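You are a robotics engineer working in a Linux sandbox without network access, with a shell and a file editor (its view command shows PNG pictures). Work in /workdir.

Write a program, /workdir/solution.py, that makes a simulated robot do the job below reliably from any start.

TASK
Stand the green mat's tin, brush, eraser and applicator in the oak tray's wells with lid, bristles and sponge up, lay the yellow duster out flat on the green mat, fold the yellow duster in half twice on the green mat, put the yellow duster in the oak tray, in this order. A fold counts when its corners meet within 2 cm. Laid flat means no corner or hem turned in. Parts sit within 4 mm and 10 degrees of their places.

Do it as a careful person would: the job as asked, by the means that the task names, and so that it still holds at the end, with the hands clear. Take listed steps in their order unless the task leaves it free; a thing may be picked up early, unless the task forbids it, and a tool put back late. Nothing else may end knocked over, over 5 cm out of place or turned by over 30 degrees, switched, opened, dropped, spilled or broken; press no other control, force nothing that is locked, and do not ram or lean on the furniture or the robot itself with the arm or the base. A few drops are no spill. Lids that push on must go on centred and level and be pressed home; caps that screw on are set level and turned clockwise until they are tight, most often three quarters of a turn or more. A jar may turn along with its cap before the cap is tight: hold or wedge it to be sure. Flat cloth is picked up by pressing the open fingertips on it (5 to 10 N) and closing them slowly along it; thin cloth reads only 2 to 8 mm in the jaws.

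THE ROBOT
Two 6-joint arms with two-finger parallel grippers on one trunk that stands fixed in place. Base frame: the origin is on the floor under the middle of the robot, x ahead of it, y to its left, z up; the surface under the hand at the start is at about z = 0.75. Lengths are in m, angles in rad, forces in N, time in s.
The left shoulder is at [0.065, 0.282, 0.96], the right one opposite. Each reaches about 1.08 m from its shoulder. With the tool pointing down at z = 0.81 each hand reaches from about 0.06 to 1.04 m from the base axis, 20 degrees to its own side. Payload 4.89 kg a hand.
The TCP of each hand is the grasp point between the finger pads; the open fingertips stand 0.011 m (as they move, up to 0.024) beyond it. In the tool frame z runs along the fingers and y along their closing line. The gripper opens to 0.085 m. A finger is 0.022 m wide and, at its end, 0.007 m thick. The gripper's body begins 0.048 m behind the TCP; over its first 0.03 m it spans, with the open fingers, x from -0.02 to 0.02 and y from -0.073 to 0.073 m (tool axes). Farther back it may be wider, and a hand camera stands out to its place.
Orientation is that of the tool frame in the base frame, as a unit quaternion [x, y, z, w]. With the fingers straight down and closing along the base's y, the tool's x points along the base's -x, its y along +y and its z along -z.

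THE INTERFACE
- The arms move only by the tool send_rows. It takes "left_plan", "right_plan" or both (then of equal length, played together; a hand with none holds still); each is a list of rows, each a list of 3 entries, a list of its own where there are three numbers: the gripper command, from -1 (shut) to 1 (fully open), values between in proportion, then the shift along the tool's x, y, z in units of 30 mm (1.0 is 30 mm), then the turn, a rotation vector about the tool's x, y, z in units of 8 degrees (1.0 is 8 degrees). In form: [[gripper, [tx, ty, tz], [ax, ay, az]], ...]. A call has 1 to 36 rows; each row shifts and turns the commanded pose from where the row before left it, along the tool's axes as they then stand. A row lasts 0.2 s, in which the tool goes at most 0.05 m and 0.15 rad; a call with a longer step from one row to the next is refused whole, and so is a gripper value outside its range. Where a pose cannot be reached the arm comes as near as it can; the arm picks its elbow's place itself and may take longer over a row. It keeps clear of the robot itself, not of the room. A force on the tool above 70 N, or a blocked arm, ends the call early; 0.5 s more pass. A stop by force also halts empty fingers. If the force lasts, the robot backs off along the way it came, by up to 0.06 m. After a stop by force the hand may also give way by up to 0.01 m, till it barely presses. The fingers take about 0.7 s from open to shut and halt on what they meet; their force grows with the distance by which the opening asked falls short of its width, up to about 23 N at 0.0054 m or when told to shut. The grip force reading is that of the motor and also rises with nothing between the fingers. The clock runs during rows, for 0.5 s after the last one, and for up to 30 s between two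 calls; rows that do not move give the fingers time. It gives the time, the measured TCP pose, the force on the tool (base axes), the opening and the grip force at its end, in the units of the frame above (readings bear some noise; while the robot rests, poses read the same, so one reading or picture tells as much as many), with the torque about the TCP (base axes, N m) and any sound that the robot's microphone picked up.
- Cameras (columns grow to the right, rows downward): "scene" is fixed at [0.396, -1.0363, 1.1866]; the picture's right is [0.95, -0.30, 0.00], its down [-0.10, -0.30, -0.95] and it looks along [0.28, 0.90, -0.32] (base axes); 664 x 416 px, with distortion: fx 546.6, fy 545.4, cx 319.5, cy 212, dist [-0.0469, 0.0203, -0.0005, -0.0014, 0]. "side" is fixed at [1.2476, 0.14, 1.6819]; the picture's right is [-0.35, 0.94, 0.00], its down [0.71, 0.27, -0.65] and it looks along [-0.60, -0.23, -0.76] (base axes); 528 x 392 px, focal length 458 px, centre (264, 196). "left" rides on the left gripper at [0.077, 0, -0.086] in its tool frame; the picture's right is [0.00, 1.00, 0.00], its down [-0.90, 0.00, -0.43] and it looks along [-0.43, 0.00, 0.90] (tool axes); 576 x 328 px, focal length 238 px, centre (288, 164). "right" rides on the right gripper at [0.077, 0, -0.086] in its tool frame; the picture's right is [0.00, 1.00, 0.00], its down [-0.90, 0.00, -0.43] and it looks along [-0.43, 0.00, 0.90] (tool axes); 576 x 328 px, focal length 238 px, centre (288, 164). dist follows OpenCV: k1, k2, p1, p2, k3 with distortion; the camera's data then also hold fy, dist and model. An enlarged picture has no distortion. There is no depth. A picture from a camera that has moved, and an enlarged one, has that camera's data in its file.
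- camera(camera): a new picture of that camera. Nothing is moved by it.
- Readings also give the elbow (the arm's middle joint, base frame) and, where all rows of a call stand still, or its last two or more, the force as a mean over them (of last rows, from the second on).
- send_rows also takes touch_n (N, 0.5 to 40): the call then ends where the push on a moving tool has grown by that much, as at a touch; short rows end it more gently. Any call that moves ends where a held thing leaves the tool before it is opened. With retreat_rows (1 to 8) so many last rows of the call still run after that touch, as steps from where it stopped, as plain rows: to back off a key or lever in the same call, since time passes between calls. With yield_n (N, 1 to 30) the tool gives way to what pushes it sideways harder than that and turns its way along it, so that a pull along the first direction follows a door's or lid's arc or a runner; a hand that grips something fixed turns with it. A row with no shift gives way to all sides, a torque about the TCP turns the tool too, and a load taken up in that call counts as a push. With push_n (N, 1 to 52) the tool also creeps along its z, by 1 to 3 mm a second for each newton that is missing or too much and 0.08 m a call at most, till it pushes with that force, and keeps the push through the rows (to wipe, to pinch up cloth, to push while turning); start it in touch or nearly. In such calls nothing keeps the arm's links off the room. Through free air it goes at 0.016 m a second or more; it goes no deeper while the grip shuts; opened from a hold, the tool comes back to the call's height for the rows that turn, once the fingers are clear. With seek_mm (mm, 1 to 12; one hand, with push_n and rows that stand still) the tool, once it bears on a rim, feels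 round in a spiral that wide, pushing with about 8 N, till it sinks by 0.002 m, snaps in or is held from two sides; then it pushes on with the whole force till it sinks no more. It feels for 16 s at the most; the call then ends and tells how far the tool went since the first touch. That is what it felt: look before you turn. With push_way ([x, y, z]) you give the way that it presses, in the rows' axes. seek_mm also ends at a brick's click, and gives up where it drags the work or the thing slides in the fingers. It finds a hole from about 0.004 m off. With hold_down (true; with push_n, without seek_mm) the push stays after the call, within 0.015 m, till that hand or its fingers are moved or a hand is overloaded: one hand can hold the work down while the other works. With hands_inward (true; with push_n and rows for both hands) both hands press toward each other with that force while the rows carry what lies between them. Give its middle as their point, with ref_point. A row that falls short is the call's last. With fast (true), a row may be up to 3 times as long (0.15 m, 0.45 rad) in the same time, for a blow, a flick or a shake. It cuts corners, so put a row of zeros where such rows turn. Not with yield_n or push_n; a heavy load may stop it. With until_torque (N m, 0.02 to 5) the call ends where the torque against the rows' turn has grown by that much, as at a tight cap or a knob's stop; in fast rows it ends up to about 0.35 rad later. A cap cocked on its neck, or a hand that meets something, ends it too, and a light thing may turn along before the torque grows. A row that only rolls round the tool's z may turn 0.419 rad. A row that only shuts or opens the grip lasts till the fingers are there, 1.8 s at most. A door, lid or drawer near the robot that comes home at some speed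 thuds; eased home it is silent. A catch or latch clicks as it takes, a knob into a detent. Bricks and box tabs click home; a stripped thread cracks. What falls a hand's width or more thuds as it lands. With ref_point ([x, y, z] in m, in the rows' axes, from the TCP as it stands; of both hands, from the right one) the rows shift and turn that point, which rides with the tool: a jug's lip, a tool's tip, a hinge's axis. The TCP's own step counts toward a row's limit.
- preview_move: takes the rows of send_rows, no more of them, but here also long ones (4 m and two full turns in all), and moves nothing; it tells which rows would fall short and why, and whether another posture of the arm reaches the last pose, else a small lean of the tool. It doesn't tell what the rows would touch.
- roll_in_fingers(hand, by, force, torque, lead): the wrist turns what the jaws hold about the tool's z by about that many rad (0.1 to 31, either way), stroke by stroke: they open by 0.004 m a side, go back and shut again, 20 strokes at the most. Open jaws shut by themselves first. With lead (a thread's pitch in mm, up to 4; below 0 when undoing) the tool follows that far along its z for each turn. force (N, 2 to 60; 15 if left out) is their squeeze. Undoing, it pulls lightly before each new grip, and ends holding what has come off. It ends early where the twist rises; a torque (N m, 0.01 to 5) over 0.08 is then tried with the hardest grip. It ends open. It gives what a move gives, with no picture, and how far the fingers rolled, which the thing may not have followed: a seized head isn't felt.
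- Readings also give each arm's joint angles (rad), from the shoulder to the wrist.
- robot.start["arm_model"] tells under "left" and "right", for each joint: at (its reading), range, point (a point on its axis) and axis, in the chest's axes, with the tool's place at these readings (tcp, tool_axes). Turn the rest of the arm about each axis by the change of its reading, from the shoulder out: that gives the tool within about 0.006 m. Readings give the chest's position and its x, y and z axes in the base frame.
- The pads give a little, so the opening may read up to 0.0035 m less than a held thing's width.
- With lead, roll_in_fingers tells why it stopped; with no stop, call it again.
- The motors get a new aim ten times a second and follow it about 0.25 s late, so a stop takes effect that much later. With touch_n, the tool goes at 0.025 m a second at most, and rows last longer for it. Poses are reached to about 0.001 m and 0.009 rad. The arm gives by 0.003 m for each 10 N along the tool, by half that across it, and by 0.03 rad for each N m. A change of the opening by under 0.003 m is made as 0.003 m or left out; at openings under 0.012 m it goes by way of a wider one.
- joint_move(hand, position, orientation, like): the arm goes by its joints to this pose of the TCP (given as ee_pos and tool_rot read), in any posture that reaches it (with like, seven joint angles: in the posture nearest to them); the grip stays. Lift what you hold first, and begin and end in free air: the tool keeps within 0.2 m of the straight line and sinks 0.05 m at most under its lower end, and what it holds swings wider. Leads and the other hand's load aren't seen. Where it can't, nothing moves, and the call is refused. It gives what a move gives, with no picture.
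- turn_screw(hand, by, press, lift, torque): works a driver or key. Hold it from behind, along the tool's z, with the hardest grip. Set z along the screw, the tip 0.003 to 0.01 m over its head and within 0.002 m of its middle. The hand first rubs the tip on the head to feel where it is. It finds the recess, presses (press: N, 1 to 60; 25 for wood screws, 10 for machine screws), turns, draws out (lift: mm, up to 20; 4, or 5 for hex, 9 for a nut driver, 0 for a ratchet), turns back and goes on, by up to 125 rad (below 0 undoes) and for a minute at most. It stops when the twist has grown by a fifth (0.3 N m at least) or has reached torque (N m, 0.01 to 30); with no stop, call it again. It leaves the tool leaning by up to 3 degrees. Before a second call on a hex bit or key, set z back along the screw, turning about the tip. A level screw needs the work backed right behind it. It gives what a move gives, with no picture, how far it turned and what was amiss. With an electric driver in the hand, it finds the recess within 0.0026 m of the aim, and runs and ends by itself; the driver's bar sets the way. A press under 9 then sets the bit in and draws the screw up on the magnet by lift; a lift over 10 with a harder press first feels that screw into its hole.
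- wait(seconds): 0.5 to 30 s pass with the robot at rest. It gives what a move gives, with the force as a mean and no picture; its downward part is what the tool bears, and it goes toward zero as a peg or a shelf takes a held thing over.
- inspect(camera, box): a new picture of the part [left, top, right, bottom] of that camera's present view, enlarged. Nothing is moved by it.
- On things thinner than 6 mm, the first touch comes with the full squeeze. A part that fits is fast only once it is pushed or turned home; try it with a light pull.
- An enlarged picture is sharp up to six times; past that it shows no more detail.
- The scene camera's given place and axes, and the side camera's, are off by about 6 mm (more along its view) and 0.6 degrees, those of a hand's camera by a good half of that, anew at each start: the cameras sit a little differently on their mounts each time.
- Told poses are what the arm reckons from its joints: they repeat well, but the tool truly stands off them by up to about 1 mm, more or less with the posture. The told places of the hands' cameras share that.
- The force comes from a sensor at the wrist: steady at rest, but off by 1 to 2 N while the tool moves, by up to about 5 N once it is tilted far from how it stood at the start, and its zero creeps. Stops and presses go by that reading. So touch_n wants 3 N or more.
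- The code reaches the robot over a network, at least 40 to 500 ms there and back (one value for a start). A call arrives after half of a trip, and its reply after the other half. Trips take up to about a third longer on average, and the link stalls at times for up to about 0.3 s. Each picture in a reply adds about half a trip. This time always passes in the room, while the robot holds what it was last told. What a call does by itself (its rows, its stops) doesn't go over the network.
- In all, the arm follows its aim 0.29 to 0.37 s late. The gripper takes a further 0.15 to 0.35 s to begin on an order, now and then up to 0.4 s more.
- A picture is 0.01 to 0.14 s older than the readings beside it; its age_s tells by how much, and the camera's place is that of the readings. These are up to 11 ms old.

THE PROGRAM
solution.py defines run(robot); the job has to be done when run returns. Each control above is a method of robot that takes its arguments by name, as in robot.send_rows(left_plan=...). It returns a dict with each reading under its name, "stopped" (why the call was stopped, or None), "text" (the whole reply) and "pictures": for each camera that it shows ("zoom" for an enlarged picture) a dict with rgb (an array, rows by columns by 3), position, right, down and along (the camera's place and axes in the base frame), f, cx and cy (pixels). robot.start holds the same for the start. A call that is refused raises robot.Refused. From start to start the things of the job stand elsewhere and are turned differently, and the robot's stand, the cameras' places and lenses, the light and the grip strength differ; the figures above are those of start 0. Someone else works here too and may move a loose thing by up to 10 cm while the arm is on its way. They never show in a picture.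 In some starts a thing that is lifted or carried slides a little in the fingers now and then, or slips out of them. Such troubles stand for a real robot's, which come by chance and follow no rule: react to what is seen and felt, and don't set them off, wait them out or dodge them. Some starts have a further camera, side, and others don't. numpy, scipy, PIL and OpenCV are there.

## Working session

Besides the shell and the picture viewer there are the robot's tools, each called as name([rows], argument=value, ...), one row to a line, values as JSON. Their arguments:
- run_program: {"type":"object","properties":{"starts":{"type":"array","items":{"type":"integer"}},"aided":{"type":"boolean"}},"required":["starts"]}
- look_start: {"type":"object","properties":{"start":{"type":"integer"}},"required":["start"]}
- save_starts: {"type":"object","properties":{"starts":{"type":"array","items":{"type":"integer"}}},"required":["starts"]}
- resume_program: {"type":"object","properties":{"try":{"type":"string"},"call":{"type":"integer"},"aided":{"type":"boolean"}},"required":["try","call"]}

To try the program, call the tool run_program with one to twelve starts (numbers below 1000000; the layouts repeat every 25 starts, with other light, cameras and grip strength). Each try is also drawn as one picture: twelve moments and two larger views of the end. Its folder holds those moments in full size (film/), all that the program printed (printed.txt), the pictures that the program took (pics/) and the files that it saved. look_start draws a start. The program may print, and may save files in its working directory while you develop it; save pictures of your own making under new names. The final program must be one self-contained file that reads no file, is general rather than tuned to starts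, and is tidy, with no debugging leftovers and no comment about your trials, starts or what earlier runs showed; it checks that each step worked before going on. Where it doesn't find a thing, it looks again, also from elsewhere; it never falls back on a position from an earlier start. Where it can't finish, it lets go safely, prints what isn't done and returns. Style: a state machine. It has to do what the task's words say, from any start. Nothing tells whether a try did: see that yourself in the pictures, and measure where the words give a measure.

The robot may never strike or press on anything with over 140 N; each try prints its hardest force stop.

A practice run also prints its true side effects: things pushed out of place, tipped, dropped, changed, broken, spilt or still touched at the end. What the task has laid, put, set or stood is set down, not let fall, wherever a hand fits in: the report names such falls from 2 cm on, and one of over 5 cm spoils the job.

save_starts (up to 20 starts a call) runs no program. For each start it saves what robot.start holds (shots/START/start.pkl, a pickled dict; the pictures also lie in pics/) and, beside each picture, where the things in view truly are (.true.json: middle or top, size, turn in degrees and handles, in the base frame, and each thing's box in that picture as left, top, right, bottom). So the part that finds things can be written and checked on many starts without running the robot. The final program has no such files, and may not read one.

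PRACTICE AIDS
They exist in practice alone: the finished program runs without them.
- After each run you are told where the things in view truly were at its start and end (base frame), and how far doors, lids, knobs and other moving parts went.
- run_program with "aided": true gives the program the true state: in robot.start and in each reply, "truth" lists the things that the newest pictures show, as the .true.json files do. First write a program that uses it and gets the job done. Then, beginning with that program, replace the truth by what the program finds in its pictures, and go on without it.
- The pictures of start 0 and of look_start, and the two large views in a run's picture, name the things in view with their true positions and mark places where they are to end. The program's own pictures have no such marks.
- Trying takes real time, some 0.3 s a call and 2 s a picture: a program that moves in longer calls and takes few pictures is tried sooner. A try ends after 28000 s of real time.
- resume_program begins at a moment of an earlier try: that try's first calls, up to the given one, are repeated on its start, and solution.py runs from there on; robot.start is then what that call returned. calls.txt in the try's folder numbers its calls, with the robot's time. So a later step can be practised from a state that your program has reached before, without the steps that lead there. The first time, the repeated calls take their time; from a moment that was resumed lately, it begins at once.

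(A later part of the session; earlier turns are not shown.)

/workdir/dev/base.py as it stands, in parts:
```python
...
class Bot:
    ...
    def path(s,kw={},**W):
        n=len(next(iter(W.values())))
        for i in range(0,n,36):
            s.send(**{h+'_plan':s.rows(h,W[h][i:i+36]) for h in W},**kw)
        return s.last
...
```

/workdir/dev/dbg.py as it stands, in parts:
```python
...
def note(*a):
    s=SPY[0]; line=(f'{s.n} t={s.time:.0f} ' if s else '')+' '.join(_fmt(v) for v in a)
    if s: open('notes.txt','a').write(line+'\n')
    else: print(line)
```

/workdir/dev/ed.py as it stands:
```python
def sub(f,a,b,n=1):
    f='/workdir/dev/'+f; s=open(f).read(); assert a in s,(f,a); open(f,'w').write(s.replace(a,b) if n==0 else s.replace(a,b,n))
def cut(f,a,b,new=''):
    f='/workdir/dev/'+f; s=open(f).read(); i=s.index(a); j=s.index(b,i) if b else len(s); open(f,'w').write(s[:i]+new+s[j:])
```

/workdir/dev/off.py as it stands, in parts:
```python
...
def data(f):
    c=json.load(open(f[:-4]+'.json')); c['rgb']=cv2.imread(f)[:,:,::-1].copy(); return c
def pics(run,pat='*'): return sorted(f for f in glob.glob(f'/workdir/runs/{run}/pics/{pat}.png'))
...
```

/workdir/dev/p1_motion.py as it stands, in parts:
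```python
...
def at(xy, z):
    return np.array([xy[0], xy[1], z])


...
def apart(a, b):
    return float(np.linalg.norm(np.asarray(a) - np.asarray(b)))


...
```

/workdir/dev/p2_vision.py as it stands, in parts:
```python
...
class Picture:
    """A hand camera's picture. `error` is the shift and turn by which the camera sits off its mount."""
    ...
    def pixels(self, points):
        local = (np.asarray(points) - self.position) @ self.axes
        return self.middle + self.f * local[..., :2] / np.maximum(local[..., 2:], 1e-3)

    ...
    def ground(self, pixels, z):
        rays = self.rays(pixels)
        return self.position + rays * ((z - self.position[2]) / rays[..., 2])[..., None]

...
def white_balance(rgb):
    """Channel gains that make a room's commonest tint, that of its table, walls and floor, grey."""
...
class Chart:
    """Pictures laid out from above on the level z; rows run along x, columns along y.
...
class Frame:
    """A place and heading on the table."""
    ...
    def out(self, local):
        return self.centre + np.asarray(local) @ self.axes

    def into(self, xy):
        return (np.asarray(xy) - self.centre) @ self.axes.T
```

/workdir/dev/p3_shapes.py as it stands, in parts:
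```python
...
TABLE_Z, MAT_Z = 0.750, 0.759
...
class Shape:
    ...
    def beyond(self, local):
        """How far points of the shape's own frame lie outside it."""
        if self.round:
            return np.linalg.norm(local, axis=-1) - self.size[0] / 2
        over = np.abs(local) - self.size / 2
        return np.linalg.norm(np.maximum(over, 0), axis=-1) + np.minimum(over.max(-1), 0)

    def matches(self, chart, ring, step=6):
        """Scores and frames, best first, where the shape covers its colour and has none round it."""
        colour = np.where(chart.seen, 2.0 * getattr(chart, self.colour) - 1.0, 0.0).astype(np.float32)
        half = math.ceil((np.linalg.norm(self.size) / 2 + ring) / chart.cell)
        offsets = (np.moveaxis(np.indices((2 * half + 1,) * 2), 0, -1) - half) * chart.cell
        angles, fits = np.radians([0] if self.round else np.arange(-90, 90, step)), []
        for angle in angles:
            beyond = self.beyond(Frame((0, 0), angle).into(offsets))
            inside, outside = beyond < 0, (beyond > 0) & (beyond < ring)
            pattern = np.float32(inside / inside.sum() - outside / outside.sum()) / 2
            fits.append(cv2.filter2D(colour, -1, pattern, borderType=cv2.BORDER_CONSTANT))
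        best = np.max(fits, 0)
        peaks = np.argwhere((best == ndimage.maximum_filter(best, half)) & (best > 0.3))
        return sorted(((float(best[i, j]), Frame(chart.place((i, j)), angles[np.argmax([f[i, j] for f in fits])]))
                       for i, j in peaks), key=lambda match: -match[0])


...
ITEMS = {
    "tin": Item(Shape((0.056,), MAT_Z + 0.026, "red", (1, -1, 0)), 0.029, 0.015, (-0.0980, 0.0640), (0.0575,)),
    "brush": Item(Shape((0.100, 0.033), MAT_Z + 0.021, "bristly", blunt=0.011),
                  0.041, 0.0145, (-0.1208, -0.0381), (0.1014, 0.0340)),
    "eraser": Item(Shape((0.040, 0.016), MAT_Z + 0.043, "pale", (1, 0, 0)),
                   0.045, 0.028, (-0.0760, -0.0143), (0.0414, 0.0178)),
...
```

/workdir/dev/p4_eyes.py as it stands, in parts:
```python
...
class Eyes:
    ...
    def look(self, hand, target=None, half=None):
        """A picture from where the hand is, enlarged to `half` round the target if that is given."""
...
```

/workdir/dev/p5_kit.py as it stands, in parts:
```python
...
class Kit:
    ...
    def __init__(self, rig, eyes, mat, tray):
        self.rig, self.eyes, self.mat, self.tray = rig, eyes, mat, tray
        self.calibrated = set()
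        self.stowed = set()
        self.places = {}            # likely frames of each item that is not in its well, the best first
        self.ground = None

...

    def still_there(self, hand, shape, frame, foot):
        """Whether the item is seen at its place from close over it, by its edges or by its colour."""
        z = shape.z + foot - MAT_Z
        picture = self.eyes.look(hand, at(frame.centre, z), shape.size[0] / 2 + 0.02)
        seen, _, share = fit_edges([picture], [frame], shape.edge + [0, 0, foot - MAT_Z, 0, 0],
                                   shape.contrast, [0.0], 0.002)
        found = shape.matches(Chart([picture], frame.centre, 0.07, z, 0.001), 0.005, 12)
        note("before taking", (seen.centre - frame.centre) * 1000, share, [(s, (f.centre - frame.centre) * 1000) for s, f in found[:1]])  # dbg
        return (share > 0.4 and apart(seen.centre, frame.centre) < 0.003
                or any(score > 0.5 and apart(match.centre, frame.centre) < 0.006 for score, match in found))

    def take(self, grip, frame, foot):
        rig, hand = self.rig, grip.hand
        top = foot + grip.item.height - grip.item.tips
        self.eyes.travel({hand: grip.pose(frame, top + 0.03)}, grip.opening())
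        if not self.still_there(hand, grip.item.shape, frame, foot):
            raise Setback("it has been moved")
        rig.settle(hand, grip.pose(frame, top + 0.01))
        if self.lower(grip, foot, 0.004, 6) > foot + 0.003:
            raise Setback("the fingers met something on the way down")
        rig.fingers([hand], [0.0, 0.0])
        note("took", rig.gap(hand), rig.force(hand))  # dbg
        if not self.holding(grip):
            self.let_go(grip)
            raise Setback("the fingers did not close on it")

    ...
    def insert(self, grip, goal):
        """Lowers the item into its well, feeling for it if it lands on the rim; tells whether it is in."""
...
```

```bash
cd /workdir; for s in 32 33 34 45 23; do grep -B1 -m2 "has been moved" runs/037_start$s/notes.txt | grep before | cut -c1-110; done; grep -B2 -A4 "left the tool" runs/037_start0/notes.txt | cut -c1-110;  grep -A22 -m1 "measure brush" runs/037_start38/notes.txt | cut -c1-110; grep -A3 -B3 "met some" runs/037_start35/notes.txt | cut -c1-110
cat > dev/pic.py <<'E'
"""python3 dev/pic.py RUN CALL... -> paths of the pictures taken at those calls"""
import sys,glob,re
run=sys.argv[1]
fs=[f for f in sorted(glob.glob(f'/workdir/runs/{run}/pics/*.png'),key=lambda f:int(f.split('/')[-1].split('_')[0])) if '/000_' not in f]
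calls=[int(l.split()[0]) for l in open(f'/workdir/runs/{run}/log.txt') if l.split()[1] in('camera','inspect')]
fs=fs[-len(calls):]
for c in sys.argv[2:]:
    k=max(i for i,n in enumerate(calls) if n<=int(c)); print(fs[k])
E
```

```text
86 t=132 before taking [-1.409 -4.89] 0.6667 [[0.6331 [3 11]]]
98 t=149 before taking [-0.9489 -5.256] 0.6667 [[0.6677 [3 11]]]
59 t=86 before taking [-3.076 -1.892] 0.7576 [[0.5931 [8 5]]]
71 t=102 before taking [-3.037 -1.684] 0.7576 [[0.5854 [8 5]]]
83 t=147 before taking [3.704 -3.75] 0.6667 [[0.772 [-8 7]]]
95 t=166 before taking [3.844 -3.581] 0.6667 [[0.7767 [-8 7]]]
133 t=277 before taking [2.278 -5.193] 0.6667 [[0.6981 [-4 10]]]
145 t=298 before taking [2.169 -4.691] 0.6667 [[0.7027 [-4 11]]]
59 t=88 before taking [-1.188 2.935] 0.8333 [[0.6883 [3 -8]]]
71 t=106 before taking [-1.21 2.776] 0.8182 [[0.6867 [3 -9]]]
84 t=127 before taking [-1.6 -0.02436] 0.8 [[0.7424 [-12 -2]]]
87 t=132 took 0.0148 [-0.3 -0.1 0.5]
88 t=135 carried 0.819 stopped in row 11 (left hand): the held thing left the tool; the commanded pose is now 
88 t=135 SETBACK eraser it slipped out of the fingers
94 t=143 tray left [763.3 26.49] 0.00107 0.561
97 t=146 measure eraser left 0.9468 [552.0 -12.22] -5.316 [1.687] 1
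100 t=149 before taking [-1.268 0.1045] 0.8 [[0.7752 [-12 1]]]
103 t=154 took 0.0148 [-0.3 0.1 0]
104 t=157 carried 0.819 stopped in row 10 (left hand): the held thing left the tool; the commanded pose is now
104 t=157 SETBACK eraser it slipped out of the fingers
110 t=165 tray left [763.0 26.33] 0.001163 0.578
113 t=168 measure eraser left 0.925 [576.1 -8.1] -20.33 [1.636] 1
116 t=171 before taking [-1.298 0.3689] 1 [[0.7725 [-12 4]]]
57 t=94 measure brush left 0.839 [540.9 37.37] -4.183 [2.234] 0.8485
60 t=98 before taking [2.936 -0.9568] 0.7121 [[0.7361 [-3 0]]]
63 t=106 took 0.0328 [0.1 0 1.2]
64 t=108 carried 0.796 stopped in row 6 (left hand): the held thing left the tool; the commanded pose is now t
64 t=108 SETBACK brush it slipped out of the fingers
70 t=116 tray left [762.5 25.57] 0.0006655 0.6122
73 t=120 measure brush left 0.8256 [535.0 40.51] -3.602 [2.059] 0.8333
76 t=124 before taking [-3.063 -1.821] 0.4242 [[0.3466 [-2 -63]]]
76 t=124 SETBACK brush it has been moved
82 t=134 tray left [762.8 25.35] -0.0001788 0.6098
85 t=138 measure brush left 0.8221 [537.0 -24.6] -4.41 [1.829] 0.8182
88 t=142 before taking [-2.21 -0.3545] 0.5758 [[0.744 [-3 6.939e-15]]]
92 t=150 took 0.0328 [-0.2 0.2 0.5]
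93 t=155 carried 0.841 None 0.0328
94 t=155 hover tray [-0.4805 0.614] 0.2927
97 t=162 lowered 0.7753 [0.4 0.1 0] [-0.2921 0.428]
98 t=174 sought {'seek_mm': 3} 0.7704 None [-8.192 3.128]
103 t=182 seated brush [0.5766 -1.058] [-11.87] 0.6212 1
103 t=182 SETBACK brush it does not stand in its well
109 t=191 tray left [756.6 24.2] -0.01665 0.5463
112 t=195 SETBACK brush it was not found
118 t=204 tray left [756.7 24.55] -0.01613 0.539
121 t=208 measure eraser left 0.9483 [485.8 -147.6] 55.23 [1.832] 1
54 t=80 tray left [912.3 124.0] -0.001614 0.4707
57 t=85 measure brush left 0.8315 [690.5 136.2] -4.133 [2.3] 0.8636
60 t=88 before taking [0.6844 0.3095] 0.4848 [[0.4188 [6 35]]]
63 t=93 SETBACK brush the fingers met something on the way down
69 t=102 tray left [911.8 124.3] -0.001038 0.4756
72 t=106 measure brush left 0.8272 [705.4 177.9] -9.045 [2.476] 0.8788
75 t=110 before taking [-2.696 -0.2643] 0.7273 [[0.68 [-4 0]]]
```

```bash
cd /workdir
cd dev; python3 - <<'E'
from ed import *
f='p3_shapes.py'
sub(f,'''    def matches(self, chart, ring, step=6):
        """Scores and frames, best first, where the shape covers its colour and has none round it."""''','''    def matches(self, chart, ring, step=6, foot=(0.0, 0.0)):
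        """Scores and frames, best first, where the shape covers its colour and has none round it.

        Seen from aside, a thing's foot seems shifted by `foot`; its sides then count neither way.
        """''')
sub(f,'/ 2 + ring) / chart.cell)','/ 2 + ring + np.linalg.norm(foot)) / chart.cell)')
sub(f,'''            beyond = self.beyond(Frame((0, 0), angle).into(offsets))
            inside, outside = beyond < 0, (beyond > 0) & (beyond < ring)
''','''            levels = [self.beyond(Frame(np.multiply(foot, t), angle).into(offsets)) for t in (0, 0.3, 0.6, 1)]
            inside, outside = levels[0] < 0, np.abs(np.min(levels, 0) - ring / 2) < ring / 2
''')
f='p5_kit.py'
cut(f,'    def still_there(','    def take(','''    def still_there(self, hand, item, frame, foot):
        """Whether the item is seen at its place from close over it."""
        top = at(frame.centre, foot + item.height)
        picture = self.eyes.look(hand, top, item.shape.size[0] / 2 + 0.02)
        seeming = picture.ground(picture.pixels(at(frame.centre, foot)), top[2])[:2] - frame.centre
        found = item.shape.matches(Chart([picture], top, 0.08, top[2], 0.001), 0.005, 12, seeming)
        note("before taking", [(s, (f.centre - frame.centre) * 1000) for s, f in found[:1]])  # dbg
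        return any(score > 0.45 and apart(match.centre, frame.centre) < 0.009 for score, match in found)

''')
sub(f,'self.still_there(hand, grip.item.shape, frame','self.still_there(hand, grip.item, frame')
E
cd ..; cat > /tmp/t6.py <<'E'
import sys,subprocess,re; sys.path.insert(0,'/workdir/dev')
from dbg import *
from p3_shapes import *; from off import *
for s in (0,23,45,11,32,33,34,35,37,38):
    run=f'037_start{s}'; err={}; out=[]
    for l in open(f'runs/{run}/notes.txt'):
        w=l.replace('[',' ').replace(']',' ').split()
        if w[2]=='calibrate': err[w[3]]=np.array(w[7:13],float)/1000
        if w[2]=='measure': name,hand,c=w[3],w[4],np.array(w[6:8],float)/1000
        if w[2]=='before':
            f=subprocess.check_output(['python3','dev/pic.py',run,w[0]],text=True).strip()
            b=white_balance(np.float32(data(pics(run,'000_'+hand)[0])['rgb'])); item=ITEMS[name]
            picture=Picture(data(f),err[hand],b,item.shape.size[-1]+.011); foot=MAT_Z+item.stand; top=at(c,foot+item.height)
            seeming = picture.ground(picture.pixels(at(c, foot)), top[2])[:2] - c
            found = item.shape.matches(Chart([picture], top, 0.08, top[2], 0.001), 0.005, 12, seeming)
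            out.append('%s %.2f/%.0f'%(name[:2],found[0][0],apart(found[0][1].centre,c)*1000) if found else name[:2]+' none')
    print(s,' '.join(out))
E
python3 /tmp/t6.py
```

```text
0 ti 0.63/2 br 0.75/8 er 0.81/1 er 0.86/1 er 0.84/1 ap 0.82/3
23 ti 0.62/2 br 0.67/5 br 0.67/5 br 0.68/5 er 0.77/0 er 0.77/0 ap 0.67/3
45 ti 0.66/1 ti 0.65/1 ti 0.65/1 br 0.67/6 er 0.80/1 er 0.78/1 er 0.79/1 er 0.79/0 ap 0.82/3
11 ti 0.64/3 br 0.75/1 er 0.85/0 ap 0.84/3
32 ti 0.64/2 br 0.73/1 er 0.71/2 er 0.71/2 er 0.71/4 er 0.71/1 ap 0.80/2
33 ti 0.63/4 br 0.71/7 br 0.72/7 br 0.72/7 br 0.71/7 er 0.88/1 er 0.86/1 ap 0.76/3
34 ti 0.63/1 br 0.70/5 er 0.81/0 er 0.82/1 er 0.82/1 er 0.81/1 ap 0.77/3
35 ti 0.65/2 br 0.54/35 br 0.71/5 er 0.78/0 er 0.79/1 ap 0.69/3
37 ti 0.66/2 br 0.69/2 er 0.81/0 ap 0.75/3
38 ti 0.61/1 br 0.73/1 br 0.42/60 br 0.75/11 er 0.63/36 er 0.84/4 ap 0.76/3
```

```bash
cd /workdir
cd dev; python3 - <<'E'
from ed import *
sub('p5_kit.py','''        return any(score > 0.45 and apart(match.centre, frame.centre) < 0.009 for score, match in found)''','''        slack = 0.005 + 0.1 * item.shape.size[0]
        return any(score > 0.45 and apart(match.centre, frame.centre) < slack for score, match in found)''')
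E
cd ..; ls runs/026_start0/pics runs/032_start0/pics runs/033_start0/pics runs/009_start0/pics runs/012_start0/pics| grep -v json | tr '\n' ' '; cat runs/032_start0/printed.txt | cut -c1-200
```

```text
runs/009_start0/pics: 070_right.png 073_side.png 076_side.png 078_side.png 083_right.png 086_right.png 089_right.png 091_right.png 092_side.png  runs/012_start0/pics: 099_right.png 100_right.png 109_side.png 112_side.png 114_side.png 115_scene.png 117_side.png 120_side.png 124_right.png  runs/026_start0/pics: 126_right.png 127_right.png 135_left.png 140_right.png 141_zoom.png 153_right.png 154_zoom.png  runs/032_start0/pics: 142_zoom.png 143_side.png 149_side.png 160_right.png 168_side.png 170_side.png 173_right.png 180_right.png 187_side.png 189_scene.png 191_scene.png 193_side.png 197_right.png  runs/033_start0/pics: 182_right.png 183_right.png 186_zoom.png 189_zoom.png 192_zoom.png 194_zoom.png 196_zoom.png 198_zoom.png 200_zoom.png 202_zoom.png 203_left.png start [call 1 t=180] [[0.809, -0.44, 0.76], [0.807, -0.155, 0.77], [0.528, -0.147, 0.774], [0.515, -0.434, 0.76]] 0.96 0.774 gaps 0.0848 0.0852
pressed [call 6 t=188] [[0.803, -0.442, 0.76], [0.804, -0.155, 0.769], [0.514, -0.154, 0.769], [0.507, -0.421, 0.76]] 0.95 0.782 gaps 0.06 0.0604
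pinch left [-0.2  0.2  7.8] [ 0.6598 -0.1636  0.7841] 0.0024
pinch right [ 2.  -0.5  5.1] [ 0.6599 -0.4249  0.7844] 0.0036
strip [call 15 t=212] [[0.651, -0.45, 0.76], [0.671, -0.157, 0.772], [0.672, -0.148, 0.76], [0.664, -0.438, 0.768]] 0.52 0.777 gaps 0.0204 0.02
   torque [0.15, 0.02, 0.06] [-0.8 -1.1  3.9] 0.7808
    [0.2 2.9 3.9]
edge right [ 0.5993 -0.188   0.7862] 0.004 0.004
down [call 22 t=224] [[0.653, -0.45, 0.76], [0.663, -0.374, 0.792], [0.662, -0.368, 0.767], [0.664, -0.438, 0.769]] 0.27 0.803 gaps 0.0204 0.004
open [call 24 t=225] [[0.653, -0.45, 0.76], [0.668, -0.424, 0.778], [0.665, -0.379, 0.783], [0.664, -0.438, 0.769]] 0.27 0.793 gaps 0.0204 0.02
folded [call 27 t=230] [[0.653, -0.45, 0.76], [0.671, -0.428, 0.767], [0.667, -0.423, 0.776], [0.665, -0.439, 0.767]] 0.27 0.78 gaps 0.0204 0.02
0.034
pressed [call 33 t=241] [[0.654, -0.454, 0.76], [0.673, -0.435, 0.764], [0.666, -0.443, 0.769], [0.666, -0.441, 0.762]] 0.26 0.781 gaps 0.0204 0.06
0.027
   torque [-0.16, 0.08, 0.0] [-1.   0.1  8. ] 0.7808
    [-0.9  3.8  7.5]
edge right [ 0.5949 -0.3352  0.7874] 0.006 0.0032
pinched [call 39 t=250] [[0.657, -0.456, 0.76], [0.674, -0.437, 0.764], [0.668, -0.44, 0.77], [0.667, -0.441, 0.762]] 0.22 0.79 gaps 0.0204 0.0032
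up [call 41 t=252] [[0.639, -0.37, 0.81], [0.655, -0.376, 0.839], [0.663, -0.402, 0.842], [0.66, -0.356, 0.819]] 0.08 0.973 gaps 0.0204 0.0032
0.052
over [call 43 t=256] [[0.874, 0.052, 0.804], [0.873, 0.067, 0.83], [0.889, 0.081, 0.834], [0.854, 0.063, 0.808]] 0.08 0.969 gaps 0.0204 0.0032
down [call 45 t=260] [[0.874, 0.07, 0.766], [0.87, 0.072, 0.766], [0.868, 0.078, 0.767], [0.854, 0.08, 0.766]] 0.19 0.811 gaps 0.0204 0.0032
end [call 49 t=267] [[0.869, 0.069, 0.766], [0.863, 0.08, 0.766], [0.859, 0.089, 0.766], [0.848, 0.08, 0.765]] 0.21 0.802 gaps 0.0204 0.0292
0.024
```

```bash
cd /workdir; ls dev runs | head -100
```

```text
dev:
__pycache__
base.py
build.py
cam.py
dbg.py
ed.py
kin.py
mont.py
off.py
p1_motion.py
p2_vision.py
p3_shapes.py
p4_eyes.py
p5_kit.py
p9_job.py
pic.py
x.py

runs:
003_start0
004_start0
005_start0
006_start0
007_start0
008_start0
009_start0
010_start0
011_start0
012_start0
013_start0
014_start0
015_start0
016_start0
017_start0
018_start0
019_start0
020_start0
021_start0
022_start0
023_start0
024_start0
025_start0
026_start0
027_start0
028_start0
029_start0
030_start0
031_start0
032_start0
033_start0
034_start0
034_start1
034_start14
034_start19
034_start4
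034_start6
035_start0
035_start1
035_start14
035_start19
035_start4
035_start6
036_start0
036_start11
036_start15
036_start23
036_start27
036_start3
036_start45
036_start6
037_start0
037_start11
037_start23
037_start32
037_start33
037_start34
037_start35
037_start37
037_start38
037_start45
```

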